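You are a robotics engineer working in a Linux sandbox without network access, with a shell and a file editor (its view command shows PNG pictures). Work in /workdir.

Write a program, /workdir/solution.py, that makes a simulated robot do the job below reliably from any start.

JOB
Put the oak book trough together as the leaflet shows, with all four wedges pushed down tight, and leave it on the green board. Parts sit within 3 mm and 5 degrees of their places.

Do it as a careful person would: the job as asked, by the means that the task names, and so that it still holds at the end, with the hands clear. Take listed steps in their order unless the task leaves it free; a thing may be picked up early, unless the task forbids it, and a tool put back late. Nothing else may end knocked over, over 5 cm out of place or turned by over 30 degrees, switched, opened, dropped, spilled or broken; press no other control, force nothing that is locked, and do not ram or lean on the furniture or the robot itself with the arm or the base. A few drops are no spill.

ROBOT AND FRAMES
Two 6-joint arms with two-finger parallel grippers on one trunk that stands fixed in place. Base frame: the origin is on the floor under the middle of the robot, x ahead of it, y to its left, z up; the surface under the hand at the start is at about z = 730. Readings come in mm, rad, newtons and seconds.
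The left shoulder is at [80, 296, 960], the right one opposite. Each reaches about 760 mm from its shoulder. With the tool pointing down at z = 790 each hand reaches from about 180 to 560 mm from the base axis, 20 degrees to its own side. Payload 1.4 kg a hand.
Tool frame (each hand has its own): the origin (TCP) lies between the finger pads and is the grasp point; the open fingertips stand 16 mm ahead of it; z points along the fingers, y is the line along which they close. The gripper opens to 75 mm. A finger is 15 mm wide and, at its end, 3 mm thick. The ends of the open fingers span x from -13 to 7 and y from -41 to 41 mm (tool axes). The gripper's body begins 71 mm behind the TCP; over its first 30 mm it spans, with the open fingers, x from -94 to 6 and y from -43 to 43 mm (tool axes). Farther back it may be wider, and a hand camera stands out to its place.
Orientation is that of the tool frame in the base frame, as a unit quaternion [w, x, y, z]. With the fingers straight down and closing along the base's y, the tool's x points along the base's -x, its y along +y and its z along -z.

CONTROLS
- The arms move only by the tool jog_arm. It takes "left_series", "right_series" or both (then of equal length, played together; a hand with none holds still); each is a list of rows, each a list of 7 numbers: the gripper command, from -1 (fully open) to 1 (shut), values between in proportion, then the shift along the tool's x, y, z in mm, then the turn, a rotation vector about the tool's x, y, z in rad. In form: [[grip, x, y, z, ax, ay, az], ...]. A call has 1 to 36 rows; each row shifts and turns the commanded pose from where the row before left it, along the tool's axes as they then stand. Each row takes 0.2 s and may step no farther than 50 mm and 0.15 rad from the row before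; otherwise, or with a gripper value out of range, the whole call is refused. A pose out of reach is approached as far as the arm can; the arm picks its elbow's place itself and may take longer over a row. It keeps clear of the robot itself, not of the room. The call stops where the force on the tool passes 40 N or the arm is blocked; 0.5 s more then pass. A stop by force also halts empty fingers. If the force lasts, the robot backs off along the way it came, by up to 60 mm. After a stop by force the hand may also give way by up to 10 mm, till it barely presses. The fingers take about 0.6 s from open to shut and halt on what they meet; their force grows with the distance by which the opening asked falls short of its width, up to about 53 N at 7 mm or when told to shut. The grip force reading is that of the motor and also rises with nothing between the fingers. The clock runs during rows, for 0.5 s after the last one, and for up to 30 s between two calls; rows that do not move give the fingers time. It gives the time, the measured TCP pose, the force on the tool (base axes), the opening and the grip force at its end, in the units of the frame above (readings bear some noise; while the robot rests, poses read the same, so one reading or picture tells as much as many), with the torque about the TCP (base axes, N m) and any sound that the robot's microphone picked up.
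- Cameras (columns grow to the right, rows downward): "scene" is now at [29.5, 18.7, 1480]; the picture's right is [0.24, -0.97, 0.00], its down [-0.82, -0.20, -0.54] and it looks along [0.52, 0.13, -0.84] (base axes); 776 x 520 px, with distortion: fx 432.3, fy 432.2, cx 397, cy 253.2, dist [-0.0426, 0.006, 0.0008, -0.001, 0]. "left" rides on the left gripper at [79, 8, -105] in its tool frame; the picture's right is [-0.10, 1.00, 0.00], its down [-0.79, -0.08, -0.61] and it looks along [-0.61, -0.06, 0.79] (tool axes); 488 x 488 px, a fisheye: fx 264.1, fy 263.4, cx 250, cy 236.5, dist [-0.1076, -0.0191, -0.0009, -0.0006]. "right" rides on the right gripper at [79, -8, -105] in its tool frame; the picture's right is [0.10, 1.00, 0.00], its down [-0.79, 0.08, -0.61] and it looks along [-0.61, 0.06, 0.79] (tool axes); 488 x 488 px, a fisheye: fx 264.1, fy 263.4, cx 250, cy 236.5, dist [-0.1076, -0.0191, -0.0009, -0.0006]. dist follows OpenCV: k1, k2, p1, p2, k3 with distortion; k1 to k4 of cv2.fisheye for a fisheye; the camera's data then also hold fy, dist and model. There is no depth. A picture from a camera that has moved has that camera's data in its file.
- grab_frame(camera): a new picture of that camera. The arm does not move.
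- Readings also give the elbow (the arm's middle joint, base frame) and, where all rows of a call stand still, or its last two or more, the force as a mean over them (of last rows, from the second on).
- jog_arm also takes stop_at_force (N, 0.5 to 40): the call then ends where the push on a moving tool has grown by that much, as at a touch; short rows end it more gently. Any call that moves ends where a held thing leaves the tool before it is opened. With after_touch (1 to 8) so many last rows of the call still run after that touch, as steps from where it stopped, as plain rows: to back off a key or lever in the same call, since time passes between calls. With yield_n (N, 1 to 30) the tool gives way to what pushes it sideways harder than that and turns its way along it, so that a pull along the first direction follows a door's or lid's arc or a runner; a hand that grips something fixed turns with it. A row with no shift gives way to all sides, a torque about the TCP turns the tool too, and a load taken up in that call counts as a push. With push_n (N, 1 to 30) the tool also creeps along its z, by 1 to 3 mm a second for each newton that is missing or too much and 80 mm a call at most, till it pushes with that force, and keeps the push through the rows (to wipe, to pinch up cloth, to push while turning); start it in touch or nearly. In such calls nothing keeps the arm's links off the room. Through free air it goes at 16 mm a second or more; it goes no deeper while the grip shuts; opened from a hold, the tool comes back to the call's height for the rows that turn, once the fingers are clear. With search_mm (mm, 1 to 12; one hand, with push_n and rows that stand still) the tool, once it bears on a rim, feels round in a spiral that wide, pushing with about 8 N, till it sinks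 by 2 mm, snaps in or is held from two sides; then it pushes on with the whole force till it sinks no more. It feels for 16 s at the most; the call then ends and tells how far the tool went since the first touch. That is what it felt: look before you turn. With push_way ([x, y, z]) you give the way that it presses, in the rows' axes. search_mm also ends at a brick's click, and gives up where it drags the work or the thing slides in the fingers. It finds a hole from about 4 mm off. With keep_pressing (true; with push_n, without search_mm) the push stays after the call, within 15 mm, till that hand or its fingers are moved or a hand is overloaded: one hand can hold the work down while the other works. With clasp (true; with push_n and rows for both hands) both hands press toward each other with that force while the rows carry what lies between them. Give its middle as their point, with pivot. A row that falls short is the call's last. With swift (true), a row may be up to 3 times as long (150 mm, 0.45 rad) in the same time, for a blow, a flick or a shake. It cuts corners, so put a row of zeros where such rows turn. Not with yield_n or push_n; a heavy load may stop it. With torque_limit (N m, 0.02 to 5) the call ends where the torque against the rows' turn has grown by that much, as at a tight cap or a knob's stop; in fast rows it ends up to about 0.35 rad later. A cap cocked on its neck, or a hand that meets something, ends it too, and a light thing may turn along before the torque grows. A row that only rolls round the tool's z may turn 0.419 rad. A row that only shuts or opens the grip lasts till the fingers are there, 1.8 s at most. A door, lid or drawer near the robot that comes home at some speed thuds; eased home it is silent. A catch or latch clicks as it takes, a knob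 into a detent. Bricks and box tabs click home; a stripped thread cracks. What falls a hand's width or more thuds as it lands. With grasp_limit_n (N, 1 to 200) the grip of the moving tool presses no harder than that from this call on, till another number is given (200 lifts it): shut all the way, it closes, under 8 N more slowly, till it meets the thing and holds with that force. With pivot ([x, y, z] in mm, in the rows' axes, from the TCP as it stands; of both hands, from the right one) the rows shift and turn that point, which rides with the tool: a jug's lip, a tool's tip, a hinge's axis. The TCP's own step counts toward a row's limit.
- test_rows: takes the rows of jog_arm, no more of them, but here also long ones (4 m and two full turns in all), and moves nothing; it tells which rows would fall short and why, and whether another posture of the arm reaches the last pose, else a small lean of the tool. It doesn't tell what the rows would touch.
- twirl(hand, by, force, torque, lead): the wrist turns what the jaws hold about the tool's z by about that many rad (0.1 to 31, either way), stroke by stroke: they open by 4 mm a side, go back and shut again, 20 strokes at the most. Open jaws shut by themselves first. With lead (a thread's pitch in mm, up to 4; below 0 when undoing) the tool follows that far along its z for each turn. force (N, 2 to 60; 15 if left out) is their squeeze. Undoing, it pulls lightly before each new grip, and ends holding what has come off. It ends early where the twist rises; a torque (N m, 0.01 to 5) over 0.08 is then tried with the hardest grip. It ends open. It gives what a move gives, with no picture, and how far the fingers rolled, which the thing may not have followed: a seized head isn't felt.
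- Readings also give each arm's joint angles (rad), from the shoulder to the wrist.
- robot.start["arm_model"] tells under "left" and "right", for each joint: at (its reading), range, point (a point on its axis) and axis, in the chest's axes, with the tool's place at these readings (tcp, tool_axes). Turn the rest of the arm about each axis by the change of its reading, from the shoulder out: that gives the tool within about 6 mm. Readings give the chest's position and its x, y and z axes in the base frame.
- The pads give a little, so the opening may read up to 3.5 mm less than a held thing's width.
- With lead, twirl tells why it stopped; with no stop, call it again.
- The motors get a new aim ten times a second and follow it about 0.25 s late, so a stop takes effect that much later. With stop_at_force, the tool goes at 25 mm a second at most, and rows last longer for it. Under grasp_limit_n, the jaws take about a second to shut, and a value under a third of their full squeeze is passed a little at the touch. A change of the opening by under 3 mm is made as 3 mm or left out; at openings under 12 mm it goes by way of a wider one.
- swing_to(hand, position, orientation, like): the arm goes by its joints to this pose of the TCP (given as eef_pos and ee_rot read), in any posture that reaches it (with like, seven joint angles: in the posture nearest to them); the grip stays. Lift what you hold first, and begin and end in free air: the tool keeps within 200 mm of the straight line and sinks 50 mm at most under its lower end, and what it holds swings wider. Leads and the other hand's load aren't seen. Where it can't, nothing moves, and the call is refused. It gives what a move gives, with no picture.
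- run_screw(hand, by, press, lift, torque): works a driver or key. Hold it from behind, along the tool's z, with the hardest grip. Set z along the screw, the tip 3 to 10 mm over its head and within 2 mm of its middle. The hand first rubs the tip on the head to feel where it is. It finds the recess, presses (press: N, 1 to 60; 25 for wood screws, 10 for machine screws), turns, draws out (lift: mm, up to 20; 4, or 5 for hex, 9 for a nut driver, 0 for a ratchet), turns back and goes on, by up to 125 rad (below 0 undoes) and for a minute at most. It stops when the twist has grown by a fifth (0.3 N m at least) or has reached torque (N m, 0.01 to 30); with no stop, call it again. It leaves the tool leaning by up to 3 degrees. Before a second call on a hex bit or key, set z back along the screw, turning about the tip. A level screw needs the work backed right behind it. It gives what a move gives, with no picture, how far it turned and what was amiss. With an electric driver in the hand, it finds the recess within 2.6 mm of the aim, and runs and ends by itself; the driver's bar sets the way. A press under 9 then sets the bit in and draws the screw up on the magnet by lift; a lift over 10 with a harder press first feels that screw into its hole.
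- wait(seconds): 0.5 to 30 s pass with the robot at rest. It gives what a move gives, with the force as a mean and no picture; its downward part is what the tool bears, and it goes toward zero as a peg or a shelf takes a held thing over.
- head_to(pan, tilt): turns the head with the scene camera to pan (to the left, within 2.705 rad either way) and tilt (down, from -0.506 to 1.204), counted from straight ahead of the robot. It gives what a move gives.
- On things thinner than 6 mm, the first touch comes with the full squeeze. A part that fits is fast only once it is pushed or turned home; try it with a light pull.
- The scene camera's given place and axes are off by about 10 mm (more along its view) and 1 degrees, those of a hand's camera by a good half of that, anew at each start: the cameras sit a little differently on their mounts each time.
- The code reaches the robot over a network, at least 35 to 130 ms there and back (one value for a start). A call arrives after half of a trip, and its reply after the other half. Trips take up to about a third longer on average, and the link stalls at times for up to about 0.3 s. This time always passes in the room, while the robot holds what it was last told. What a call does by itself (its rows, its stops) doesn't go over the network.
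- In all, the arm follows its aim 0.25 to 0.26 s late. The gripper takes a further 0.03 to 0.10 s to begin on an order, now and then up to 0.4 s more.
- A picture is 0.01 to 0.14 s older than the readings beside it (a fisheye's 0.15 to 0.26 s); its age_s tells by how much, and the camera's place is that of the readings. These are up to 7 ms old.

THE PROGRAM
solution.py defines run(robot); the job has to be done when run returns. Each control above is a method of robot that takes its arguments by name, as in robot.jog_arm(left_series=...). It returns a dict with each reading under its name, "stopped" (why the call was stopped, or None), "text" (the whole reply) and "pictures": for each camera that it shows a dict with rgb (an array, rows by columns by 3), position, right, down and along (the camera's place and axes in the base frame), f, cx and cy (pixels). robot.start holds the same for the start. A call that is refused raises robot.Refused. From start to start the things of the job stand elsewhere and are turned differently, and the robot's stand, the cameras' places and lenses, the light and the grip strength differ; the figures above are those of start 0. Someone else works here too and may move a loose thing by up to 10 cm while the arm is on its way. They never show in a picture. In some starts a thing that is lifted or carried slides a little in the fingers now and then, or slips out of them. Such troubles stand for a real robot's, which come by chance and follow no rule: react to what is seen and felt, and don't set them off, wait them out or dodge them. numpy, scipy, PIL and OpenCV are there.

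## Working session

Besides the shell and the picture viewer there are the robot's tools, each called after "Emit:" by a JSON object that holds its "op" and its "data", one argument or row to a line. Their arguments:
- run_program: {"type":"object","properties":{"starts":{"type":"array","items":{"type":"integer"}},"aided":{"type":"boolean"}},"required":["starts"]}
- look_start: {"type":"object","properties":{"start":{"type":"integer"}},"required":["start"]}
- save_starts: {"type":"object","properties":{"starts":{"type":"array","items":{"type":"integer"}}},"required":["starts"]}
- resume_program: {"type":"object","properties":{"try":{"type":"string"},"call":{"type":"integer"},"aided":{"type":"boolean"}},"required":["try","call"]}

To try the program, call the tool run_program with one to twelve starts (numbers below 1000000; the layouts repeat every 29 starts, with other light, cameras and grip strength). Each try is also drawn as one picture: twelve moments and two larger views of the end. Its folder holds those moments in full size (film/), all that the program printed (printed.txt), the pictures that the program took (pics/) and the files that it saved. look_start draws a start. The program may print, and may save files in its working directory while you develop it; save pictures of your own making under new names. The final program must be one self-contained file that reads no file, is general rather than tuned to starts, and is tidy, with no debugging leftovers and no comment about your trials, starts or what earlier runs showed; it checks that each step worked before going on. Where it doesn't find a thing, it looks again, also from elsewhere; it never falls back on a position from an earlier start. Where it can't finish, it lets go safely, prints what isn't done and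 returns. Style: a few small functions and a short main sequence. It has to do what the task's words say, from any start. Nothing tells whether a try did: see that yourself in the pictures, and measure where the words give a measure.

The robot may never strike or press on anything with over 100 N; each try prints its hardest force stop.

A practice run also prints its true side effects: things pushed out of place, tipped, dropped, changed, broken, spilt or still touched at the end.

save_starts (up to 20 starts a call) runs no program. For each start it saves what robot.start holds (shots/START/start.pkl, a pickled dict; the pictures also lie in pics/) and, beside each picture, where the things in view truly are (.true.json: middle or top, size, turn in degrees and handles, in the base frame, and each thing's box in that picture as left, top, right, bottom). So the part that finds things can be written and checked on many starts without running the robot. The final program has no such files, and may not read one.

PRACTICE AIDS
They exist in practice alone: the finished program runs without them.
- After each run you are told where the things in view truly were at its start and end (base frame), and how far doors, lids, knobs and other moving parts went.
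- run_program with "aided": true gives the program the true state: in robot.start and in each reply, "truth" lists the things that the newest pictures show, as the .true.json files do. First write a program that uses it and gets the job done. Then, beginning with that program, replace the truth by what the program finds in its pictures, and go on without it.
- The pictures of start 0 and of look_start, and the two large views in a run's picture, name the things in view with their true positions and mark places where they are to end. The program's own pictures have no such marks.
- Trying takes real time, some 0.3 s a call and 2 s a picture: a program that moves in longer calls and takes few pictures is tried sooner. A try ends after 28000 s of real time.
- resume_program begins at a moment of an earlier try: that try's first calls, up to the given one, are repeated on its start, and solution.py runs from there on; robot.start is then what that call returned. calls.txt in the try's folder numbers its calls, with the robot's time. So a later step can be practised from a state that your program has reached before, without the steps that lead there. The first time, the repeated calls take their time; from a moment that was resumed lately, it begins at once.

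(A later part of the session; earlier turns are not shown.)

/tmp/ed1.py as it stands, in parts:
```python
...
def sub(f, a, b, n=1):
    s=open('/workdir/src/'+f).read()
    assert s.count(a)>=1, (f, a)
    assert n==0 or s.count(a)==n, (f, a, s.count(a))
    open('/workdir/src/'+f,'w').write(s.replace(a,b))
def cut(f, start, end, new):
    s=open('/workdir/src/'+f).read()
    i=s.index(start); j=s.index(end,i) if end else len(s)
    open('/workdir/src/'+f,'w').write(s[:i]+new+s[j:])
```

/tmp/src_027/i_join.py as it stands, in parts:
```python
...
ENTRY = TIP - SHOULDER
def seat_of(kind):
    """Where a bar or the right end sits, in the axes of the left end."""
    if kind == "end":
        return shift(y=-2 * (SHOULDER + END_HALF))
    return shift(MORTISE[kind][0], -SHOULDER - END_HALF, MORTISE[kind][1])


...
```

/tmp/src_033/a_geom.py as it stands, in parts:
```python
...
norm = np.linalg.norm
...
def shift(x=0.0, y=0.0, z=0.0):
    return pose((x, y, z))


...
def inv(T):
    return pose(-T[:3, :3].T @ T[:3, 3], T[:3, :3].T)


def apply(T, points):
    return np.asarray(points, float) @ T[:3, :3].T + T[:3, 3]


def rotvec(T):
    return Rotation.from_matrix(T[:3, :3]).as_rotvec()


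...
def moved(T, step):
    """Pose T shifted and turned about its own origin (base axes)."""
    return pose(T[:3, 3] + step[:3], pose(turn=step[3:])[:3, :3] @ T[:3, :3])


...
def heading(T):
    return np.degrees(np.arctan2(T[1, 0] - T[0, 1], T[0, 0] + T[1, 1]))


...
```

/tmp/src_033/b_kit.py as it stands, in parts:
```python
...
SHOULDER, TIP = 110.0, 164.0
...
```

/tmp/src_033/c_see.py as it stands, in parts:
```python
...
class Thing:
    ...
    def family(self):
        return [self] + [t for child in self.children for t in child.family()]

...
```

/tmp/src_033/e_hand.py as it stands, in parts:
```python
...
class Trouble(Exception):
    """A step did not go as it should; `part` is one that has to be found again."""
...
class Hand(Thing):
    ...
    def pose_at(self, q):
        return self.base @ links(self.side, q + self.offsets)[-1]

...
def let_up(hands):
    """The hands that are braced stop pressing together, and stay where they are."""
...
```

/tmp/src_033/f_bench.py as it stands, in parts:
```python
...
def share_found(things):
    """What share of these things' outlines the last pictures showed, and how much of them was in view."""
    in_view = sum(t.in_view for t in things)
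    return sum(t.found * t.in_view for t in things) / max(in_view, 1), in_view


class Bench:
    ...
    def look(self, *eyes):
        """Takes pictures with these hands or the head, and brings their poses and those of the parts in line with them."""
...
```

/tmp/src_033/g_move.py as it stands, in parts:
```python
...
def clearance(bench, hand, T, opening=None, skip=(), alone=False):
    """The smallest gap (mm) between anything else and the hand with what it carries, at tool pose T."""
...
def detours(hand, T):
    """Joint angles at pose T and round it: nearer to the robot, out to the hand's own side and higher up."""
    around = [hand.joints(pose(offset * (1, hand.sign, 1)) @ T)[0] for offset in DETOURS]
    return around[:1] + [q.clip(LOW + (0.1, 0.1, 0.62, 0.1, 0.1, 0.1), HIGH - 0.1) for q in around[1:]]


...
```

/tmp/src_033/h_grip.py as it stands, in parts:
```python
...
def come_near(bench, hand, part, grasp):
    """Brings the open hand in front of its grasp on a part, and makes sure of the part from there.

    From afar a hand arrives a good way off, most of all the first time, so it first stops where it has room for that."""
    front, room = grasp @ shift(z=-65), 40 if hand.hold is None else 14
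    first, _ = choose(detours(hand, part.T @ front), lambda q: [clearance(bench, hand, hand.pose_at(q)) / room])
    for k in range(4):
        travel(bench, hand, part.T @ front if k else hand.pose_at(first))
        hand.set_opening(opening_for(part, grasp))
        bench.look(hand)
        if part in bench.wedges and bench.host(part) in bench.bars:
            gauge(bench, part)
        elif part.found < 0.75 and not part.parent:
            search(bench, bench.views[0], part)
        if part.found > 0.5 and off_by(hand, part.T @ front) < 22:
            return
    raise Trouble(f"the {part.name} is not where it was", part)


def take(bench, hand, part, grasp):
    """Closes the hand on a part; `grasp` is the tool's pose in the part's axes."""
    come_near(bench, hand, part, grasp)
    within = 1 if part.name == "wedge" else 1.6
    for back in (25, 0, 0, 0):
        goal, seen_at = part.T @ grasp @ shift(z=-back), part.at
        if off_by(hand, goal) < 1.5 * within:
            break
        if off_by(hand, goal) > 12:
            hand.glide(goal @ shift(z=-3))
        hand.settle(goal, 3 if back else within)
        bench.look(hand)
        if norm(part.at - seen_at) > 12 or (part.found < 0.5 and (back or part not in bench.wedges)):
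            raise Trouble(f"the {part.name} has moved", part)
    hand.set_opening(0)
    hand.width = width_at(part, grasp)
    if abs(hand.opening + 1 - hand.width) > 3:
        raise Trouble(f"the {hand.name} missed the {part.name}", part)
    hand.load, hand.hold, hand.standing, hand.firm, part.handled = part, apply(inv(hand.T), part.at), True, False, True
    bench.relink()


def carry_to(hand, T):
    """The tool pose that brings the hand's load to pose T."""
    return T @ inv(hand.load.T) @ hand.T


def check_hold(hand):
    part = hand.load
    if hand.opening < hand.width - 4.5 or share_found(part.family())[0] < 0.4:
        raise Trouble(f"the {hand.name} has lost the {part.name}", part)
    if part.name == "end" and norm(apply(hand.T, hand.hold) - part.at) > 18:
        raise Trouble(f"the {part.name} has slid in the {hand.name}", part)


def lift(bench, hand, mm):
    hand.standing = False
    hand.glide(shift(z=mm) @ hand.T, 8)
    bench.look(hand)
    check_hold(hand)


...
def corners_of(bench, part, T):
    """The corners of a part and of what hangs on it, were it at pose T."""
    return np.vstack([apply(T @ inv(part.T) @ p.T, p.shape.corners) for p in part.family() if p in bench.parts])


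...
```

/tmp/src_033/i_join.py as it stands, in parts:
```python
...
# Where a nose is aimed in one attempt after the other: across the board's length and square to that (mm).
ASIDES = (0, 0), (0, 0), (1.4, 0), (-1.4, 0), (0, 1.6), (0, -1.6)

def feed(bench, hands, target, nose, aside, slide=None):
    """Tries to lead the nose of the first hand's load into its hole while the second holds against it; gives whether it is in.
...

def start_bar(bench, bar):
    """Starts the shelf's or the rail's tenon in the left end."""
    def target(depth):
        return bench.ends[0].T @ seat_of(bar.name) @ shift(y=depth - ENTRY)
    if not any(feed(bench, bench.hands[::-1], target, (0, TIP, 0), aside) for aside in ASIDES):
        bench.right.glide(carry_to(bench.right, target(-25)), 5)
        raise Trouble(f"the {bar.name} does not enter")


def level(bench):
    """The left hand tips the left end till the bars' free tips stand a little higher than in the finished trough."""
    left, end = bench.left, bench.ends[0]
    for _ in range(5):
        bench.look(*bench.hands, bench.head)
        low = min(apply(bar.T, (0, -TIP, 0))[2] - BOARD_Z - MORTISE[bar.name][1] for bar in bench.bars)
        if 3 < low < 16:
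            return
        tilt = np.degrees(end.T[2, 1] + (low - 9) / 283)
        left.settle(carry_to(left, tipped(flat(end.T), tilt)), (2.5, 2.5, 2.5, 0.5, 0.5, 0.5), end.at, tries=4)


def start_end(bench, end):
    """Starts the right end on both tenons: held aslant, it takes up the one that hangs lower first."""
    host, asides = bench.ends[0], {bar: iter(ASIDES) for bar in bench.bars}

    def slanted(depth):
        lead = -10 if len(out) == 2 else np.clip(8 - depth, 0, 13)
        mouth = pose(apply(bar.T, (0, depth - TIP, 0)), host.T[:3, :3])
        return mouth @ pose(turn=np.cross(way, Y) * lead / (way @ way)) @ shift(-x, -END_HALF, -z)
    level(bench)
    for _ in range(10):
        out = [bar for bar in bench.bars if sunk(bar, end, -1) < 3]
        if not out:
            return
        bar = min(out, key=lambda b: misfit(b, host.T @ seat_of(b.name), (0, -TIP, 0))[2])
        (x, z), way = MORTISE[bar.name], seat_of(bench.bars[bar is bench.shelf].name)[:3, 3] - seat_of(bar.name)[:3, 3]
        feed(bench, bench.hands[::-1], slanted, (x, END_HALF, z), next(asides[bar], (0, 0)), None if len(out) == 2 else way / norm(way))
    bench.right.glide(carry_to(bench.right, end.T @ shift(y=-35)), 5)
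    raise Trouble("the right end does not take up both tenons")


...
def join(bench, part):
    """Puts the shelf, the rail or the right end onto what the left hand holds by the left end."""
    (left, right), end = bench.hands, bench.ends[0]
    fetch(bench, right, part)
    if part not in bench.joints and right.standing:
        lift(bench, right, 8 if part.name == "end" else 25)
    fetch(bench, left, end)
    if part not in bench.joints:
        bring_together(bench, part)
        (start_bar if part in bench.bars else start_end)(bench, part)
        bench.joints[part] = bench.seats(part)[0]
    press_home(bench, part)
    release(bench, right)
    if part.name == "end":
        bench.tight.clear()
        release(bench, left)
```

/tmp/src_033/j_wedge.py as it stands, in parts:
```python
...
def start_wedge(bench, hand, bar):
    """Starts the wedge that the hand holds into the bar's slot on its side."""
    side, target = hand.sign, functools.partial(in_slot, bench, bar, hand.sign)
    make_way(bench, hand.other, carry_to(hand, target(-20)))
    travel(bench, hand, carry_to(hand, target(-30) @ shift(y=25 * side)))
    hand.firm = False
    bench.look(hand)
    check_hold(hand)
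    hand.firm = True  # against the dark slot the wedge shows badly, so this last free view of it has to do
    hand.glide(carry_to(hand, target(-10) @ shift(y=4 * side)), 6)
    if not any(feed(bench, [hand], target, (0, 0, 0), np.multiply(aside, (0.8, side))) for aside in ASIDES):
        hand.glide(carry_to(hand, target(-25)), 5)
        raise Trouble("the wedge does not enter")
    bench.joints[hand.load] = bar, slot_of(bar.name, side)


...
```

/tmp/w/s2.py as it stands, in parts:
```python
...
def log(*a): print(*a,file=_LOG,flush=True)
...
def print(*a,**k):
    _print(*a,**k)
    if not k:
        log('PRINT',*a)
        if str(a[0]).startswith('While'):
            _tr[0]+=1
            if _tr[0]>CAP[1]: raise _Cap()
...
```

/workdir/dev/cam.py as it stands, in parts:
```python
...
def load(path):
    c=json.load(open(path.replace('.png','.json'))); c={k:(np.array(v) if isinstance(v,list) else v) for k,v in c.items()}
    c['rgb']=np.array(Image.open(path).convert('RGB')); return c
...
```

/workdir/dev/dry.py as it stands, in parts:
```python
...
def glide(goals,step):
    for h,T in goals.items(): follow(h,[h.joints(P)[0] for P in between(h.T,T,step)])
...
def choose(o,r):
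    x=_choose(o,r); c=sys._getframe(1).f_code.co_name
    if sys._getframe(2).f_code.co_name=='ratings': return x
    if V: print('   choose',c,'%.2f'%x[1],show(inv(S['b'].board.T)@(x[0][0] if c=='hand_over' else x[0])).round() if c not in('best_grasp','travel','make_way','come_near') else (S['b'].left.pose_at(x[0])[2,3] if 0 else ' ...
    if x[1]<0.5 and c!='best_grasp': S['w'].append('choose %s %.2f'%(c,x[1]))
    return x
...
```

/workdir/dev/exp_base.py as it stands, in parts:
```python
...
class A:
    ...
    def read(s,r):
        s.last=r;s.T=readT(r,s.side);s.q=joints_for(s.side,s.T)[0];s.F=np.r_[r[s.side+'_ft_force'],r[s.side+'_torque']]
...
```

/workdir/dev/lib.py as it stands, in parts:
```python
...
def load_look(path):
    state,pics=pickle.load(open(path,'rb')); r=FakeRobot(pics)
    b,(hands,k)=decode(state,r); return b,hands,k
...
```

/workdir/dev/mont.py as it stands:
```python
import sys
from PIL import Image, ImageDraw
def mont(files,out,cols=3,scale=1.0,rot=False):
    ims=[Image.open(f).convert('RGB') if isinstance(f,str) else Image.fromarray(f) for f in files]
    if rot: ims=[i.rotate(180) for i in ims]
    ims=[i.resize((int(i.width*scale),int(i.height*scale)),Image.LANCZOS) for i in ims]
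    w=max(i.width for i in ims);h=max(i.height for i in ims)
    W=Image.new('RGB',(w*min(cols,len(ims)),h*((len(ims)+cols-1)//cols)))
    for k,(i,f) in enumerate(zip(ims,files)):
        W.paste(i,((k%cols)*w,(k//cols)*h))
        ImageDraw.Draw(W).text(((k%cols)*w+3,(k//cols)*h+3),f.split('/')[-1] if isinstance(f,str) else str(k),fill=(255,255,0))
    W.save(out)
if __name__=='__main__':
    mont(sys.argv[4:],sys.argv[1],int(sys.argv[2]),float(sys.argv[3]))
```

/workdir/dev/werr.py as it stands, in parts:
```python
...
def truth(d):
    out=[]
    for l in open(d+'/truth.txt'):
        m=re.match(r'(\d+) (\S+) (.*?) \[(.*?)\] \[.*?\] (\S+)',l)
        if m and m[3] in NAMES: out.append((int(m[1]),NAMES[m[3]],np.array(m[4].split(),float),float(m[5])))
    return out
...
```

View /tmp/a.png

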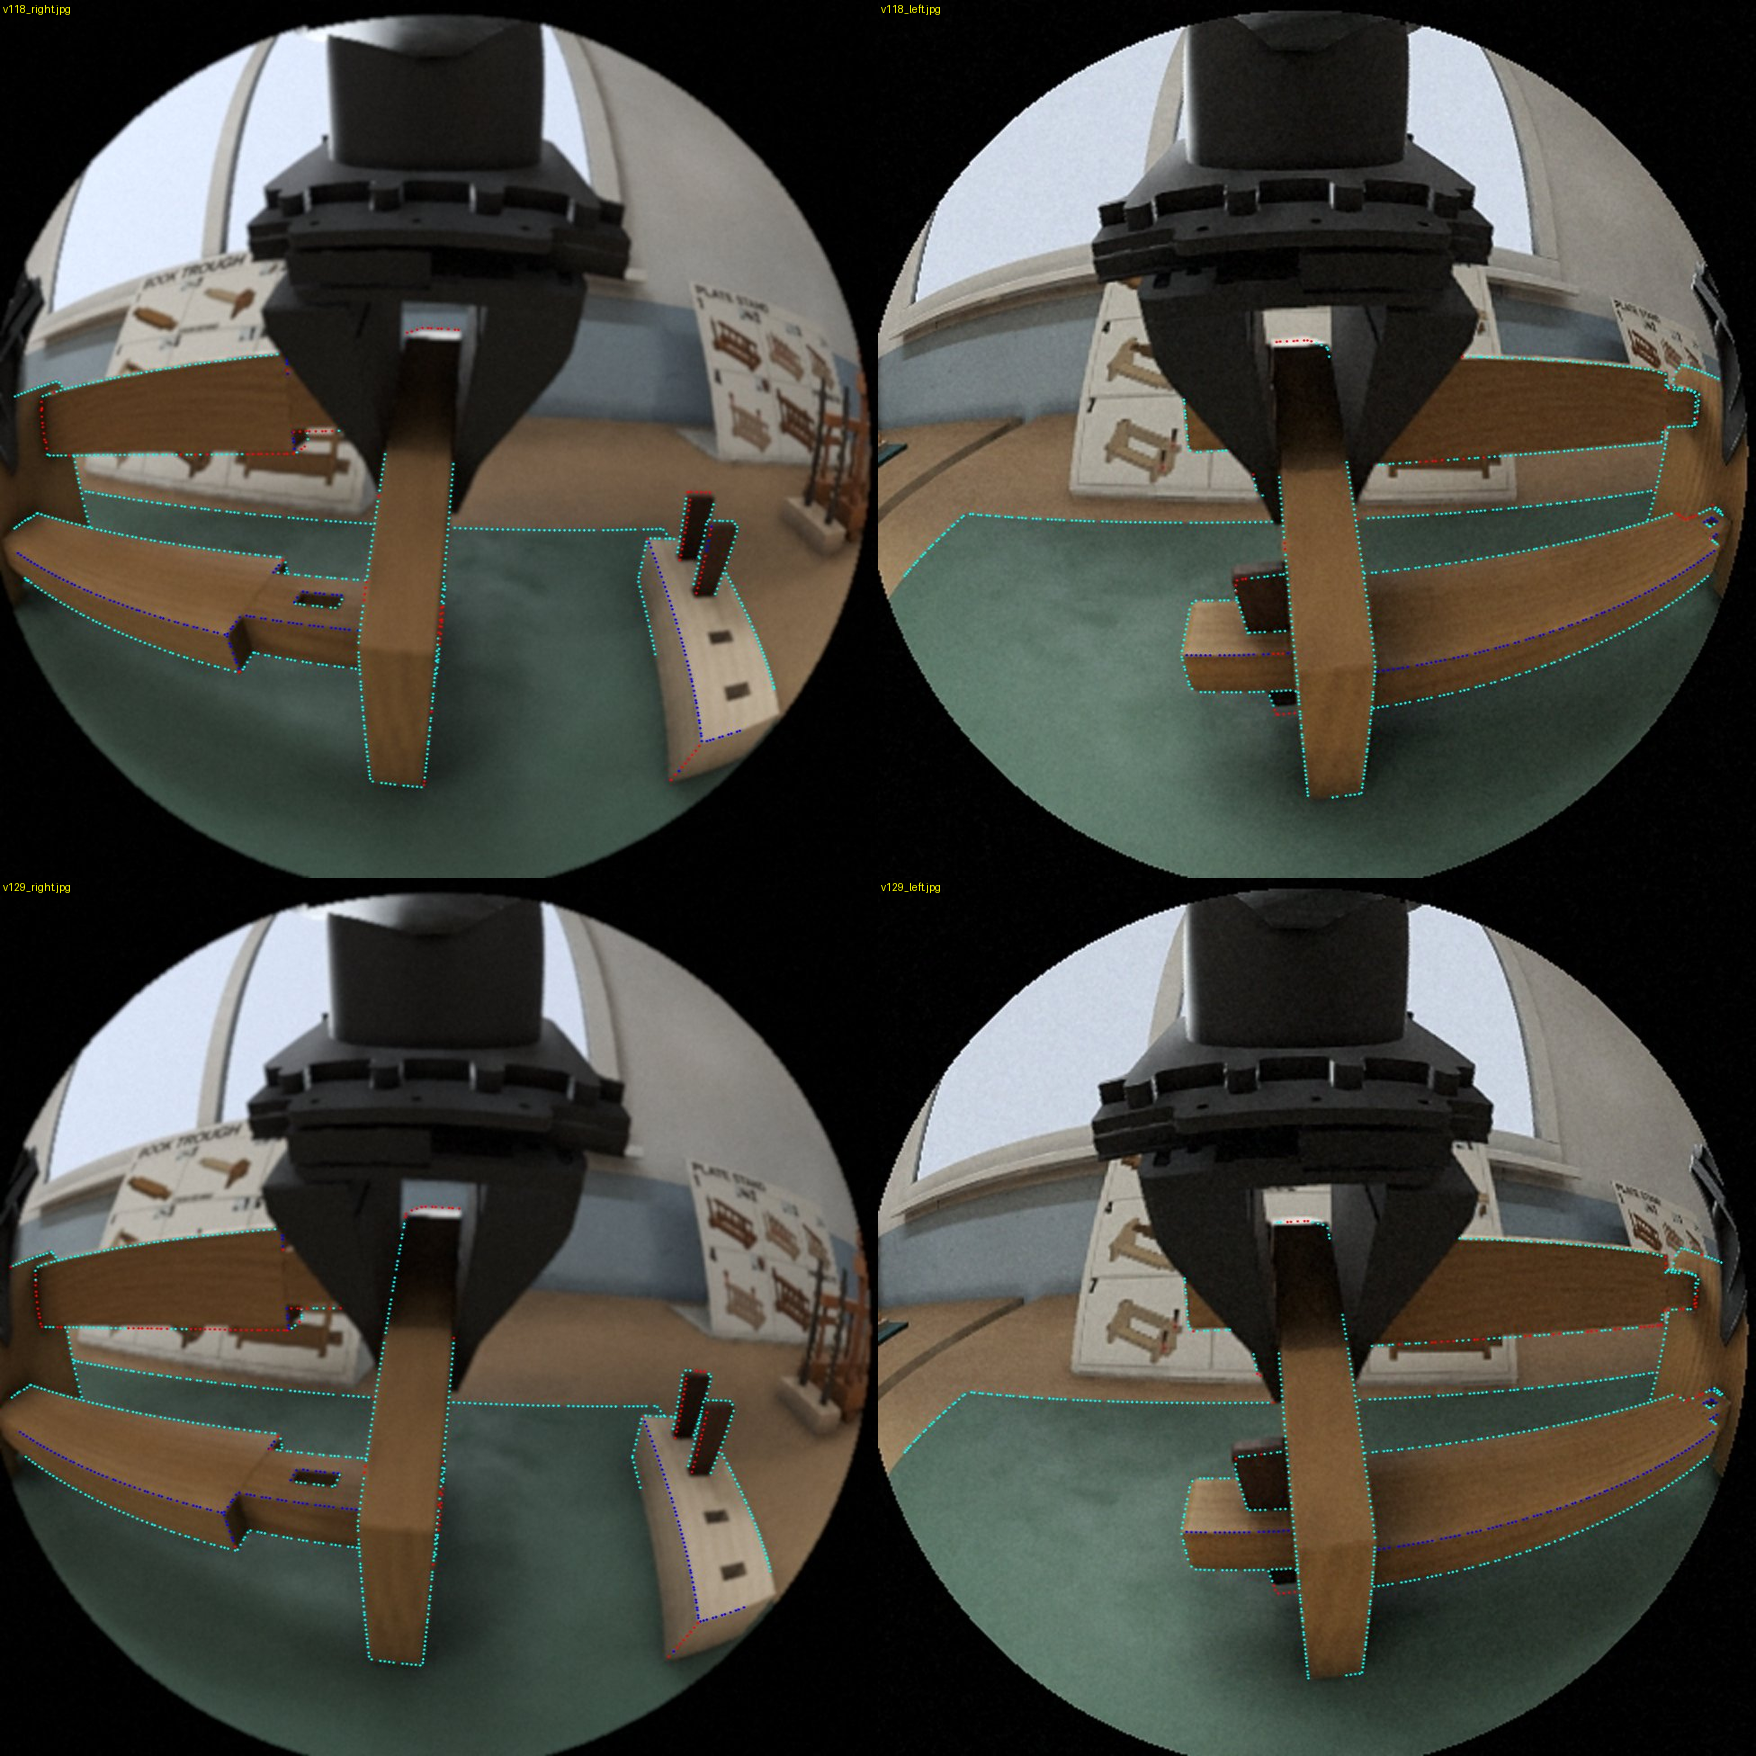

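```bash
cd /workdir; awk '$1>=109 && $1<=140' runs/033_start73/truth.txt | cut -c1-150 | head -70
```

```text
109 569.3 trough shelf [357.  56. 782.] [328.0, 58.0, 18.0] -89.0
109 569.3 trough end [376. 177. 808.] [18.0, 140.0, 135.0] -89.0
109 569.3 dark wedge [355. 190. 779.] [17.0, 8.0, 64.0] -89.0
109 569.3 trough end [ 381. -125.  812.] [18.0, 140.0, 135.0] -94.0
110 572.2 trough end [ 381. -121.  811.] [18.0, 140.0, 135.0] -93.0
111 584.0 trough shelf [357.  56. 781.] [328.0, 58.0, 18.0] -89.0
111 584.0 trough rail [423.  61. 851.] [328.0, 18.0, 44.0] -89.0
111 584.0 trough end [ 381. -112.  811.] [18.0, 140.0, 135.0] -93.0
113 591.8 trough shelf [357.  56. 784.] [328.0, 58.0, 18.0] -89.0
113 591.8 trough rail [423.  60. 851.] [328.0, 18.0, 44.0] -89.0
113 591.8 trough end [ 379. -111.  817.] [18.0, 140.0, 135.0] -92.0
114 599.9 trough shelf [358.  56. 784.] [328.0, 58.0, 18.0] -89.0
114 599.9 trough end [ 382. -112.  817.] [18.0, 140.0, 135.0] -91.0
115 607.9 trough shelf [358.  55. 784.] [328.0, 58.0, 18.0] -88.0
115 607.9 trough end [376. 176. 808.] [18.0, 140.0, 135.0] -89.0
115 607.9 trough end [ 383. -112.  817.] [18.0, 140.0, 135.0] -91.0
117 621.9 trough rail [422.  60. 851.] [328.0, 18.0, 44.0] -89.0
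118 636.7 trough shelf [357.  55. 783.] [328.0, 58.0, 18.0] -89.0
119 642.0 dark wedge [354. 190. 780.] [17.0, 8.0, 64.0] -89.0
119 642.0 trough end [ 380. -116.  813.] [18.0, 140.0, 135.0] -94.0
120 648.9 trough shelf [356.  56. 784.] [328.0, 58.0, 18.0] -89.0
120 648.9 trough end [ 379. -113.  818.] [18.0, 140.0, 135.0] -92.0
121 657.0 trough shelf [357.  55. 784.] [328.0, 58.0, 18.0] -89.0
121 657.0 trough end [ 380. -114.  817.] [18.0, 140.0, 135.0] -92.0
122 665.1 trough end [375. 176. 808.] [18.0, 140.0, 135.0] -89.0
122 665.1 trough end [ 381. -114.  817.] [18.0, 140.0, 135.0] -92.0
125 690.7 trough shelf [358.  55. 783.] [328.0, 58.0, 18.0] -89.0
125 690.7 trough end [375. 177. 808.] [18.0, 140.0, 135.0] -89.0
125 690.7 trough end [ 383. -113.  815.] [18.0, 140.0, 135.0] -88.0
126 695.9 trough rail [422.  60. 850.] [328.0, 18.0, 44.0] -89.0
126 695.9 trough end [ 381. -114.  818.] [18.0, 140.0, 135.0] -94.0
127 702.9 trough shelf [357.  56. 783.] [328.0, 58.0, 18.0] -89.0
127 702.9 trough end [ 381. -113.  815.] [18.0, 140.0, 135.0] -92.0
128 708.1 trough end [ 382. -113.  815.] [18.0, 140.0, 135.0] -92.0
129 720.8 trough shelf [358.  56. 783.] [328.0, 58.0, 18.0] -89.0
129 720.8 trough rail [422.  61. 851.] [328.0, 18.0, 44.0] -89.0
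129 720.8 dark wedge [354. 191. 780.] [17.0, 8.0, 64.0] -89.0
129 720.8 trough end [ 383. -113.  816.] [18.0, 140.0, 135.0] -88.0
130 726.1 trough rail [422.  61. 850.] [328.0, 18.0, 44.0] -89.0
130 726.1 trough end [ 383. -112.  815.] [18.0, 140.0, 135.0] -93.0
131 729.2 trough end [ 381. -110.  815.] [18.0, 140.0, 135.0] -93.0
132 741.9 trough end [ 382. -112.  816.] [18.0, 140.0, 135.0] -89.0
133 745.8 trough rail [423.  61. 850.] [328.0, 18.0, 44.0] -89.0
133 745.8 trough end [ 381. -111.  816.] [18.0, 140.0, 135.0] -94.0
134 750.6 trough end [ 382. -111.  817.] [18.0, 140.0, 135.0] -92.0
135 763.4 trough rail [423.  62. 851.] [328.0, 18.0, 44.0] -89.0
135 763.4 trough end [375. 178. 808.] [18.0, 140.0, 135.0] -89.0
135 763.4 trough end [ 383. -111.  817.] [18.0, 140.0, 135.0] -89.0
136 767.4 trough end [ 382. -111.  819.] [18.0, 140.0, 135.0] -93.0
137 772.4 trough end [ 383. -110.  815.] [18.0, 140.0, 135.0] -92.0
138 785.2 trough rail [424.  62. 851.] [328.0, 18.0, 44.0] -88.0
138 785.2 trough end [ 385. -111.  816.] [18.0, 140.0, 135.0] -88.0
139 789.6 trough end [ 384. -112.  816.] [18.0, 140.0, 135.0] -93.0
140 796.5 trough end [ 384. -111.  816.] [18.0, 140.0, 135.0] -92.0
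```

```bash
cd /workdir; cat > /tmp/e1.py <<'E'
exec(open('/workdir/dev/lib.py').read())
np.set_printoptions(precision=1,suppress=True,linewidth=200)
d=sys.argv[1]
for k in map(int,sys.argv[2:]):
    b,hands,kw=load_look(d+'/k%03d.pkl'%k); b.look(*hands)
    c=lambda p: apply(p.T,(p.shape.corners.min(0)+p.shape.corners.max(0))/2)
    print(k,*[(p.name[0],c(p),round(heading(p.T)-90,1)) for p in (b.shelf,b.rail,*b.ends)], 'railtip',apply(inv(b.ends[1].T)@b.rail.T,(0,-TIP,0))-(45.2,9,105.7),'shelftip',apply(inv(b.ends[1].T)@b.shelf.T,(0,-TIP,0))-(-21,9,39.2), np.degrees(rotvec(inv(b.shelf.T)@b.ends[1].T)),np.degrees(rotvec(inv(b.rail.T)@b.ends[1].T)))
E
python3 /tmp/e1.py runs/033_start73 111 117 118 125 129 132 135 138 | sed 's/array//g'
```

```text
111 ('s', ([356.7,  56.1, 780.8]), np.float64(-88.8)) ('r', ([422.4,  61.2, 851.6]), np.float64(-88.8)) ('e', ([374.9, 177.5, 807.5]), np.float64(-88.5)) ('e', ([ 380. , -111.9,  812.1]), np.float64(-92.6)) railtip [0.6 5.9 8.2] shelftip [ 0.9 -8.  -0.5] [ 5.1 -0.4 -3.9] [ 7.   0.2 -3.9]
117 ('s', ([357.2,  55.9, 782.8]), np.float64(-88.4)) ('r', ([422.4,  60.6, 850. ]), np.float64(-88.7)) ('e', ([374.6, 177.1, 807.1]), np.float64(-88.7)) ('e', ([ 381.5, -112.8,  817.4]), np.float64(-91.5)) railtip [-0.3  4.5 -0.7] shelftip [ 0.7 -6.9 -0.8] [ 6.1 -0.4 -3.1] [ 6.5 -0.7 -2.8]
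118 ('s', ([356.9,  55.9, 782.5]), np.float64(-88.5)) ('r', ([422.7,  60.6, 850. ]), np.float64(-88.7)) ('e', ([374.6, 177.2, 807. ]), np.float64(-88.8)) ('e', ([ 381.2, -112.9,  817.4]), np.float64(-87.4)) railtip [ 1.3  0.4 -0.1] shelftip [ 0.7 -4.5 -1.3] [ 4.3 -1.1  1. ] [ 5.  -1.2  1.3]
125 ('s', ([357.2,  56.1, 781.4]), np.float64(-88.2)) ('r', ([421.8,  61.3, 850.5]), np.float64(-88.9)) ('e', ([374.2, 177.4, 806.7]), np.float64(-88.7)) ('e', ([ 381.7, -113.3,  815.8]), np.float64(-88.5)) railtip [-0.4  2.2  2.9] shelftip [ 1.  -4.1 -1.7] [ 3.4 -1.4 -0.4] [ 4.9 -1.6  0.3]
129 ('s', ([357.3,  56.1, 781.5]), np.float64(-88.2)) ('r', ([422.7,  61.5, 848.7]), np.float64(-88.6)) ('e', ([374.3, 177.6, 806.5]), np.float64(-88.7)) ('e', ([ 382.8, -113.6,  815.6]), np.float64(-88.5)) railtip [-0.5  2.2  0.2] shelftip [ 0.5 -3.4 -1.4] [ 3.2 -0.4 -0.3] [ 3.8 -0.7  0.1]
132 ('s', ([357.2,  56.3, 781.6]), np.float64(-88.3)) ('r', ([423.1,  61.9, 849. ]), np.float64(-88.6)) ('e', ([374.5, 177.7, 806.5]), np.float64(-88.6)) ('e', ([ 381.8, -112.2,  815.7]), np.float64(-89.5)) railtip [1.2 1.1 0.9] shelftip [ 0.5 -4.3 -1.1] [ 1.8 -1.  -1.2] [ 2.7 -1.4 -0.9]
135 ('s', ([357.6,  56.7, 782.3]), np.float64(-88.2)) ('r', ([423.7,  62.6, 849.2]), np.float64(-88.4)) ('e', ([374.6, 178.1, 806.3]), np.float64(-88.3)) ('e', ([ 382.6, -111.6,  817.7]), np.float64(-88.7)) railtip [1.5 0.9 0. ] shelftip [ 0.8 -4.5 -1.7] [ 2.6 -0.7 -0.5] [ 3.5 -1.1 -0.3]
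138 ('s', ([358.1,  56.9, 781.6]), np.float64(-87.9)) ('r', ([424.2,  63.2, 849.1]), np.float64(-88.0)) ('e', ([374.6, 178.5, 806.2]), np.float64(-88.0)) ('e', ([ 384.2, -111.4,  816.2]), np.float64(-88.2)) railtip [1.1 1.  1.5] shelftip [ 0.7 -4.4 -1.7] [ 2.4 -0.1 -0.2] [ 3.4 -0.4 -0.1]
```

```bash
cd /workdir; ls runs | wc -l; grep -a -h "PRINT While" runs/0[23]*/log.txt | sed 's/.*: //' | sort | uniq -c | sort -rn; for d in runs/0[23]*_start*; do [ -f $d/log.txt ] && grep -a -A4 "^take" $d/log.txt | grep -a -B3 -A1 "^search" | sed "s#^#$d #" | cut -c1-170; done | head -50
```

```text
93
     10 the end has slid in the left hand
      5 the right hand cannot get at the wedge
      5 the held thing left the tool; the commanded pose is now the measured one
      4 the shelf does not enter
      4 the end has slid in the right hand
      3 the wedge has moved
      2 the wedge is not where it was
      2 the shelf is not where it was
      2 the right hand cannot get at the shelf
      2 the rail does not enter
      2 the end was not found
      2 the arm was blocked; the commanded pose is now the measured one
      1 the right hand cannot reach its place
      1 the right hand cannot get at the rail
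      1 the right end does not take up both tenons
      1 the rail is not where it was
      1 the left hand missed the wedge
      1 the left hand cannot reach its place
      1 the end does not enter
      1 out of reach
runs/031_start52 --
runs/031_start52 take left hand shelf
runs/031_start52   look 5 t=74 (1.2s) 0.75 l[ 0.9  3.  -3.   0.2  0.9  0.3] s0.66/241 r1.00/136 e0.97/125 e0.39/160 b0.80/15
runs/031_start52 search shelf
runs/031_start52     found True 0.76 [ 655.7  -188.09  769.     -7.5    89.77    7.5 ]
runs/031_start52 --
runs/031_start52 --
runs/031_start52 take left hand shelf
runs/031_start52   look 6 t=90 (1.5s) 0.75 l[-0.   0.1 -0.1  0.   0.  -0. ] s0.68/240 r0.99/131 e0.94/124 e0.41/158 b0.86/14
runs/031_start52 search shelf
runs/031_start52     found False 0.00 [576.65 169.99 749.     0.     0.     0.71]
```

```bash
cd /workdir; cat > /tmp/mv.py <<'E'
import glob,re,numpy as np,sys
for d in sorted(glob.glob('runs/%s_start*'%sys.argv[1])):
    try: T=open(d+'/truth.txt').read().split('\n'); L=open(d+'/log.txt',errors='ignore').read().split('\n')
    except Exception: continue
    # look number at which each kind is closed on
    k=0; takes={}
    for i,l in enumerate(L):
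        m=re.match(r'  look (\d+)',l)
        if m: k=int(m.group(1))
        m=re.match(r'take (\w+) hand (\w+)',l)
        if m: takes.setdefault(m.group(2),[]).append(k+2)
    first={}
    for l in T:
        m=re.match(r'(\d+) ([\d.]+) (.*?) \[(.*?)\]',l)
        if not m: continue
        k,name,p=int(m.group(1)),m.group(3),np.array(m.group(4).split(),float)
        kind={'trough shelf':'shelf','trough rail':'rail','trough end':'end','wedge block':'block'}.get(name,name)
        if name=='dark wedge': continue
        if k==0 and float(m.group(2))<25: first.setdefault(name,[]).append(p); continue
        if name not in first: first[name]=[p]; continue
        dist=min(np.linalg.norm(p-o) for o in first[name])
        lim=takes.get(kind,[9999])[0]
        if kind=='end' and p[1]<-130: lim=takes.get('end',[9999]*5); lim=9999 if not any('take right hand end' in x for x in L) else [int(re.match(r'  look (\d+)',x).group(1)) for x in L[[j for j,x in enumerate(L) if 'take right hand end' in x][0]:] if x.startswith('  look')][1]
        if dist>6 and k<=lim: print(d,k,m.group(2),name,p,'%.0f'%dist,lim)
E
python3 /tmp/mv.py '0[23]?' | head -40
```

```text
runs/027_start25 34 280.1 trough end [ 515. -292.  808.] 9 9999
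runs/027_start25 35 293.5 trough end [ 517. -289.  808.] 12 9999
runs/027_start25 36 310.7 trough end [ 538. -252.  808.] 55 9999
runs/027_start25 37 326.8 trough end [ 555. -240.  808.] 74 9999
runs/027_start8 28 159.6 split spindle [ 716. -485.  812.] 52 9999
runs/030_start40 28 170.0 split spindle [ 716. -485.  812.] 52 9999
runs/030_start43 68 389.3 trough end [ 522. -135.  808.] 50 189
runs/030_start43 109 650.4 trough end [ 522. -135.  808.] 50 189
runs/030_start43 171 957.8 trough end [ 522. -135.  808.] 50 189
runs/030_start44 68 504.5 trough end [ 418. -159.  808.] 7 9999
runs/030_start44 69 512.2 trough end [ 418. -167.  808.] 15 9999
runs/030_start44 70 521.0 trough end [ 416. -175.  808.] 23 9999
runs/030_start44 71 530.6 trough end [ 416. -176.  808.] 24 9999
runs/030_start44 79 618.7 trough end [ 413. -184.  808.] 32 9999
runs/030_start44 80 624.2 trough end [ 412. -185.  808.] 33 9999
runs/030_start46 27 162.8 split spindle [ 716. -535.  812.] 52 9999
runs/030_start47 87 549.9 trough rail [370.  76. 762.] 7 92
runs/030_start49 19 116.8 spindle [ 525. -707.  826.] 47 9999
runs/030_start50 18 122.3 split spindle [ 666. -585.  812.] 52 9999
runs/030_start51 17 102.7 split spindle [ 666. -635.  812.] 52 9999
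runs/031_start52 1 26.6 trough end [565. 398. 808.] 11 9999
runs/031_start52 3 38.4 trough end [567. 341. 764.] 81 9999
runs/032_start52 175 1026.8 split spindle [ 716. -435.  812.] 52 9999
runs/032_start54 115 604.0 spindle [ 625. -757.  826.] 47 9999
runs/033_start66 27 150.1 split spindle [ 716. -485.  812.] 52 9999
runs/033_start75 33 187.9 split spindle [ 716. -535.  812.] 52 9999
runs/033_start78 22 126.6 spindle [ 525. -707.  826.] 47 9999
runs/033_start80 21 122.9 split spindle [ 666. -635.  812.] 52 9999
runs/033_start81 38 242.0 split spindle [ 716. -435.  812.] 52 9999
runs/033_start84 36 207.4 split spindle [ 716. -485.  812.] 52 9999
```

```bash
cd /workdir; grep -a "trough end" runs/030_start43/truth.txt | awk '$7<0 || $6<0' | head; grep -a -n "^take\|PRINT\|^search\|found\|^recover" runs/030_start43/log.txt | head -60; grep -a "look 6[4-9] " runs/030_start43/log.txt
```

```text
0 10.5 trough end [ 472. -138.  808.] [18.0, 140.0, 135.0] -89.0
40 223.1 trough end [ 472. -138.  808.] [18.0, 140.0, 135.0] -89.0
68 389.3 trough end [ 522. -135.  808.] [18.0, 140.0, 135.0] -91.0
109 650.4 trough end [ 522. -135.  808.] [18.0, 140.0, 135.0] -91.0
171 957.8 trough end [ 522. -135.  808.] [18.0, 140.0, 135.0] -91.0
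191 1058.1 trough end [ 524. -134.  812.] [18.0, 140.0, 135.0] -91.0
192 1065.5 trough end [ 524. -134.  813.] [18.0, 140.0, 135.0] -91.0
195 1076.5 trough end [ 527. -179.  843.] [18.0, 140.0, 135.0] -92.0
198 1084.6 trough end [ 391. -138.  829.] [18.0, 140.0, 135.0] -88.0
199 1088.5 trough end [ 392. -137.  815.] [18.0, 140.0, 135.0] -92.0
3:search shelf
4:    found True 1.00 [483.81 109.67 749.     0.     0.     1.7 ]
5:search rail
6:    found True 0.99 [343.07 105.73 762.     0.     0.     1.61]
7:search end
8:    found True 1.00 [ 485.54 -135.81  740.      0.      0.      1.33]
9:search end
10:    found True 0.95 [471.58 354.78 740.     0.     0.     2.01]
11:search block
12:    found True 0.98 [ 458.44 -227.12  740.      0.      0.      1.45]
16:take right hand shelf
24:take left hand end
56:take right hand block
68:take right hand wedge
87:take left hand wedge
142:take right hand rail
151:take left hand end
159:PRINT While putting the rail on: the right hand was stopped: stopped in row 6 (right hand): the held thing left the tool; the commanded pose is now the measured one
160:recover False
169:search rail
170:    found True 0.97 [318.86  38.24 761.96   0.09  -0.59  -0.18]
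174:take right hand rail
183:take left hand end
270:PRINT While putting the rail on: the rail does not enter
271:recover False
281:search end
282:    found True 0.94 [ 536.04 -132.93  740.      0.      0.     -1.5 ]
286:take left hand end
368:PRINT While putting the rail on: the rail does not enter
369:recover True
388:take right hand rail
397:take left hand end
449:take right hand rail
469:take right hand rail
485:take right hand wedge
504:take left hand wedge
545:take right hand end
554:take left hand end
  look 64 t=361 (0.2s) 0.95 l[-0.3 -0.2 -0.5 -0.1  0.1 -0.1] s1.00/211 r1.00/31 e0.90/204 w0.78/27
  look 65 t=367 (0.2s) 0.97 l[-0.3 -0.  -0.6  0.1  0.2 -0. ] s1.00/210 e0.91/94 w0.78/27
  look 66 t=370 (1.2s) 0.47 l[ 3.1  4.5  2.1  0.1 -0.6  0.6] s0.20/208 e0.89/79 e0.46/156 w0.00/27
  look 67 t=382 (1.3s) 0.44 l[ 0.9 -0.5  0.9  0.1 -0.2  0.1] s0.15/209 e0.83/82 e0.46/157 w0.00/25
  look 68 t=389 (6.1s) 0.48 l[-17.2   1.4 -34.    4.8   2.1   2.4] r[-2.9  2.1 -0.2  0.1  1.  -0.2] h[-0.1  0.1 -0.1  0.   0.   0. ] s0.46/340 r0.54/284 e0.35/359 e0.65/231 w0.08/25
  look 69 t=398 (4.1s) 0.74 l[17.6 -0.2 28.4 -5.2 -3.4 -2.5] r[ 2.4  0.  -3.5 -0.2  1.2  0.1] h[-0.   0.2 -0.1 -0.  -0.   0. ] s0.96/268 r0.88/217 e0.23/223 e0.75/193 w0.75/24
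```

```bash
cd /workdir; cat > /tmp/e2.py <<'E'
exec(open('/tmp/ed1.py').read())
cut('h_grip.py','def check_hold(hand):','def lift(','''def check_hold(hand):
    """Makes sure that the hand still has its load. A hold that has gone bad is told once: it still serves to put the load down."""
    part = hand.load
    if hand.opening < hand.width - 4.5:
        raise Trouble(f"the {hand.name} has lost the {part.name}", part)
    if hand.hold is not None and (share_found(part.family())[0] < 0.4 or (part.name == "end" and norm(apply(part.T, hand.hold) - hand.at) > 14)):
        hand.hold = None
        raise Trouble(f"the {part.name} has slid in the {hand.name}", part)


''')
sub('h_grip.py','part, apply(inv(hand.T), part.at), True, False, True','part, apply(inv(part.T), hand.at), True, False, True')
cut('h_grip.py','    From afar a hand arrives','    for k in range(4):','''    From afar a hand arrives a good way off, most of all the first time, and a loose part may have been moved.
    So the hand first stops where it has room for both."""
    front, room = grasp @ shift(z=-65), 14 if hand.width else 40
    top = 0 if part.parent else corners_of(bench, part, part.T)[:, 2].max() + 16
    first, _ = choose(detours(hand, part.T @ front), lambda q: np.divide([hand.pose_at(q)[2, 3] - top, clearance(bench, hand, hand.pose_at(q))], room))
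''')
sub('i_join.py','ASIDES = (0, 0), (0, 0), (1.4, 0), (-1.4, 0), (0, 1.6), (0, -1.6)','ASIDES = np.array([(0, 0), (0, 0), (-1.4, 0), (0, 1.6), (1.4, 0), (0, -1.6)])')
cut('i_join.py','def start_bar(','def level(','''def start_bar(bench, bar):
    """Starts the shelf's or the rail's tenon in the left end. At the touch, the shoulder's play lets it stray to the back."""
    def target(depth):
        return bench.ends[0].T @ seat_of(bar.name) @ shift(y=depth - ENTRY)
    if not any(feed(bench, bench.hands[::-1], target, (0, TIP, 0), aside - (0.7, 0)) for aside in ASIDES):
        raise Trouble(f"the {bar.name} does not enter")


''')
sub('i_join.py','{bar: iter(ASIDES) for bar','{bar: itertools.cycle(1.4 * ASIDES) for bar')
sub('i_join.py','next(asides[bar], (0, 0))','next(asides[bar])')
sub('i_join.py','''    bench.right.glide(carry_to(bench.right, end.T @ shift(y=-35)), 5)
''','')
sub('i_join.py','for _ in range(10):\n        out','for _ in range(9):\n        out')
sub('i_join.py','''        (start_bar if part in bench.bars else start_end)(bench, part)
''','''        try:
            (start_bar if part in bench.bars else start_end)(bench, part)
        except Trouble:
            let_up(bench.hands)
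            right.glide(carry_to(right, part.T @ shift(y=-30)), 5)
            raise
''')
sub('j_wedge.py','np.multiply(aside, (0.8, side))','aside * (0.8, side)')
E
python3 /tmp/e2.py; cat dev/dry.py; cat /tmp/t9.py; sed -n 1,200p dev/dbg.py
```

```text
# ideal-robot dry run: checks the planning for reach and collisions
exec(open('/workdir/dev/lib.py').read())
exec(compile(open('/workdir/src/z_main.py').read(),'z_main','exec'))
B=pickle.load(open('/workdir/dev/boards.pkl','rb'))
V=len(sys.argv)==2
_print=print
def print(*a,**k):
    if a[0] in('Stopped:',) or str(a[0]).startswith(('While','Not done')): S['w'].append(' '.join(map(str,a)).upper())
    elif not str(a[0]).startswith('The trough'): _print(*a,**k)
class Dry:
    Refused=KeyError
    def __init__(s,k): s.start=pickle.load(open('/workdir/shots/%d/start.pkl'%k,'rb'))
S={}
def setq(h,q):
    h.q=np.array(q); h.place(h.pose_at(h.q))
    for s,f in h.fingers.items(): f.place(h.T@shift(y=s*h.opening/2))
def ctx():
    f=sys._getframe(2); n=[]
    while f:
        if f.f_code.co_name not in('glide','follow','<module>','run','<lambda>','settle','dry','assemble','fasten','supply_wedge'): n.append(f.f_code.co_name)
        f=f.f_back
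    return '/'.join(n[::-1])
def reach(h,path): return min(min(joints_for(h.side,links(h.side,q)[-1])[1],(q-LOW).min(),(HIGH-q).min()) for q in path)
def follow(h,path):
    b=S['b']; c=ctx(); S['t']+=0.2*len(path)+0.9
    m=reach(h,path)
    skip=[]
    contact=not c.endswith('travel')
    if contact and h.load: skip=list(h.load.family())
    g=min(clearance(b,h,h.pose_at(q),skip=skip,alone=contact and 'hand_over' in c) for q in path)
    if V: print('  %-50s %s n=%d reach %.2f gap %.1f'%(c,h.side[0],len(path),m,g),show(h.pose_at(path[-1]))[:3].round())
    if m<0.055: S['w'].append('%s %s reach %.2f'%(c,h.side[0],m))
    if g<(0.5 if c.endswith(('drive','release','take')) else 2.5 if contact else 4) and not (c.endswith('release') and len(path)==1) and not c.endswith('draw_wedge/take'): S['w'].append('%s %s gap %.1f'%(c,h.side[0],g))
    setq(h,path[-1])
    if 'event' in S: S['event'](b,h,c)
Hand.follow=follow
def play(aims):
  for h,path in aims.items():
    S['t']+=0.2*len(path)+0.7; m=reach(h,path)
    g=min((TRUNK.distance(c)-r).min() for c,r in (h.balls(links(h.side,q)[-1],h.opening) for q in path))
    if m<0.02 or g<3: S['w'].append('push %s reach %.2f trunk %.0f'%(h.side[0],m,g))
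def glide(goals,step):
    for h,T in goals.items(): follow(h,[h.joints(P)[0] for P in between(h.T,T,step)])
_push=push
def push(hs,p,f,sway=0):
    _push(hs,p,f,sway)
    if sway: h=hs[0]; setq(h,h.joints(pose(4*f/norm(f))@h.T)[0])
def settle(h,T,*a,**k): S['t']+=2; follow(h,[h.joints(T)[0]])
Hand.settle=settle
def setop(h,mm):
    f=sys._getframe(1); S['t']+=1.2
    h.opening=max(mm,width_at(f.f_locals['part'],f.f_locals['grasp'])-1) if f.f_code.co_name=='take' else min(mm,75); setq(h,h.q)
Hand.set_opening=setop
def look(b,*hands):
    b.relink(); S['t']+=0.7; S['p']+=len(hands); b.views=[None]
    for p in b.parts: p.found,p.in_view=1,50
    if b.ends[1] in b.joints and not b.left.load and not b.right.load:
        e=b.ends[0]; mo=flat(e.T)@inv(e.T); root=e.lineage()[-1]; root.place(mo@root.T); b.ends[1].place(e.T@seat_of('end'))
    return 1
Bench.look=look
def gauge(b,w): pass
def find_again(b,lost): rejoin(b)
def survey(b):
    S['b']=b; T=B[S['k']]; b.board.place(T)
    for p,P in zip(b.parts,(shift(35,0,9),shift(-105,0,22),shift(30,245),shift(30,-245),shift(0,-335))): p.place(T@P)
    for h in b.hands: setq(h,h.joints(shift(290,440*h.sign,1000)@tool(-45*h.sign,25))[0])
    if 'tweak' in S: S['tweak'](b)
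_choose=choose
def choose(o,r):
    x=_choose(o,r); c=sys._getframe(1).f_code.co_name
    if sys._getframe(2).f_code.co_name=='ratings': return x
    if V: print('   choose',c,'%.2f'%x[1],show(inv(S['b'].board.T)@(x[0][0] if c=='hand_over' else x[0])).round() if c not in('best_grasp','travel','make_way','come_near') else (S['b'].left.pose_at(x[0])[2,3] if 0 else ''))
    if x[1]<0.5 and c!='best_grasp': S['w'].append('choose %s %.2f'%(c,x[1]))
    return x
_take=take
def take(b,h,p,g):
    if p.name=='rail': S['pitch']=round(np.degrees(np.arccos(-(p.T@g)[2,2])))
    _take(b,h,p,g)
def dry(k):
    S.update(k=k,t=0,p=0,w=[]); t=time.time()
    run(Dry(k))
    _print(k,B[k][:2,3].round(),'t=%d pics=%d cpu=%d rail %s'%(S['t'],S['p'],time.time()-t,S.get('pitch')),'; '.join(dict.fromkeys(S['w'])),flush=True)
if __name__=='__main__':
    for k in (map(int,sys.argv[1:]) if sys.argv[1:] else range(29)): dry(k)
import pickle,glob,time,runpy,cv2,numpy as np
src=open('/workdir/solution.py').read()+'''
def run(robot):
    b=Bench(robot); b.board.place(shift(440,-30,740))
    for p,P in zip(b.parts,(shift(35,0,9),shift(-105,0,22),shift(30,245),shift(30,-245),shift(0,-335))): p.place(b.board.T@P)
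    b.look(b.left); b.look(b.left,b.right,b.head); b.view(b.head.camera); checkpoint(b,'x')
    b.joints[b.shelf]=b.seats(b.shelf)[0]; b.joints[b.wedges[0]]=b.shelf,slot_of('shelf',1); b.relink()
    def press_home():
        b.look(b.left)
    press_home(); gauge(b,b.wedges[0]); search(b,b.views[0],b.rail)
    b.joints[b.ends[1]]=b.seats(b.ends[1])[0]; b.joints[b.rail]=b.seats(b.rail)[0]; press_home()
    try: find_again(b,[b.rail])
    except Trouble as e: print('While',e)
'''
open('/tmp/w/s2.py','w').write(src)
G=runpy.run_path('/tmp/w/s2.py'); globals().update({k:v for k,v in G.items() if k!='print'})
exec(open('/tmp/t8.py').read().split('\n',2)[2].split('r=Fake(4)')[0])
r=Fake(4); t=time.time(); runpy.run_path('/tmp/w/s2.py')['run'](r); print(time.time()-t)
def overlay(view, things, blockers=(), scale=2, crop=None):
    im=cv2.resize(view.lens['rgb'],None,fx=scale,fy=scale,interpolation=cv2.INTER_CUBIC)
    solid=[(t.T,t.shape) for t in [*things,*blockers]]
    for t in things:
        idx,outl=visible_edges(view,t,solid)
        if not len(idx): continue
        pts,miss,rate,w=match_edges(view,t,idx,outl,2)
        px=(view.project(pts)[0]+.5)*scale-.5
        for p,m,ww,o in zip(px,miss,w,outl):
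            col=(255,0,0) if ww<.05 or abs(m)>1.3 else ((0,255,255) if o else (0,0,255))
            cv2.circle(im,(int(round(p[0]*16)),int(round(p[1]*16))),12 if scale<3 else 16,col,-1,cv2.LINE_AA,4)
    if crop is not None: im=im[crop[1]*scale:crop[3]*scale,crop[0]*scale:crop[2]*scale]
    return im
def show(T): return np.r_[T[:3,3],np.degrees(rotvec(T))].round(2)
np.set_printoptions(precision=2, suppress=True, linewidth=170)
def encode(bench,extra=None):
    objs=[bench]; shapes={**SHAPES,**FINGERS,'palm':PALM}
    def enc(x):
        if x is bench.robot: return ('@r',0)
        if isinstance(x,View): return None
        if isinstance(x,(Thing,Bench)):
            if not any(o is x for o in objs): objs.append(x)
            return ('@o',[i for i,o in enumerate(objs) if o is x][0])
        if isinstance(x,Shape): return ('@s',[k for k,v in shapes.items() if v is x][0])
        if isinstance(x,(list,tuple)): return type(x)(enc(y) for y in x)
        if isinstance(x,dict): return {enc(k):enc(v) for k,v in x.items() if not(isinstance(k,str) and k in('pictures','text','truth'))}
        if isinstance(x,np.ndarray): return x.copy()
        return x
    out=[]; ex=enc(extra)
    while len(out)<len(objs): o=objs[len(out)]; out.append((type(o).__name__,enc(o.__dict__)))
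    return out,ex
def decode(state,robot):
    data,ex=state; objs=[object.__new__(globals()[n]) for n,_ in data]; shapes={**SHAPES,**FINGERS,'palm':PALM}
    def dec(x):
        if isinstance(x,tuple) and len(x)==2 and isinstance(x[0],str) and x[0] in('@o','@s','@r'): return objs[x[1]] if x[0]=='@o' else robot if x[0]=='@r' else shapes[x[1]]
        if isinstance(x,(list,tuple)): return type(x)(dec(y) for y in x)
        if isinstance(x,dict): return {dec(k):dec(v) for k,v in x.items()}
        if isinstance(x,np.ndarray): return x.copy()
        return x
    for o,(_,d) in zip(objs,data): o.__dict__.update(dec(d))
    b=objs[0]
    for h,o in (b.hands,b.hands[::-1]):
        if not hasattr(h,'other'): h.other,h.seen_at,h.burden,h.unbent,h.firm,h.hold=o,h.at,None,None,False,apply(inv(h.T),h.load.at) if h.load else None
    return b,dec(ex)
```

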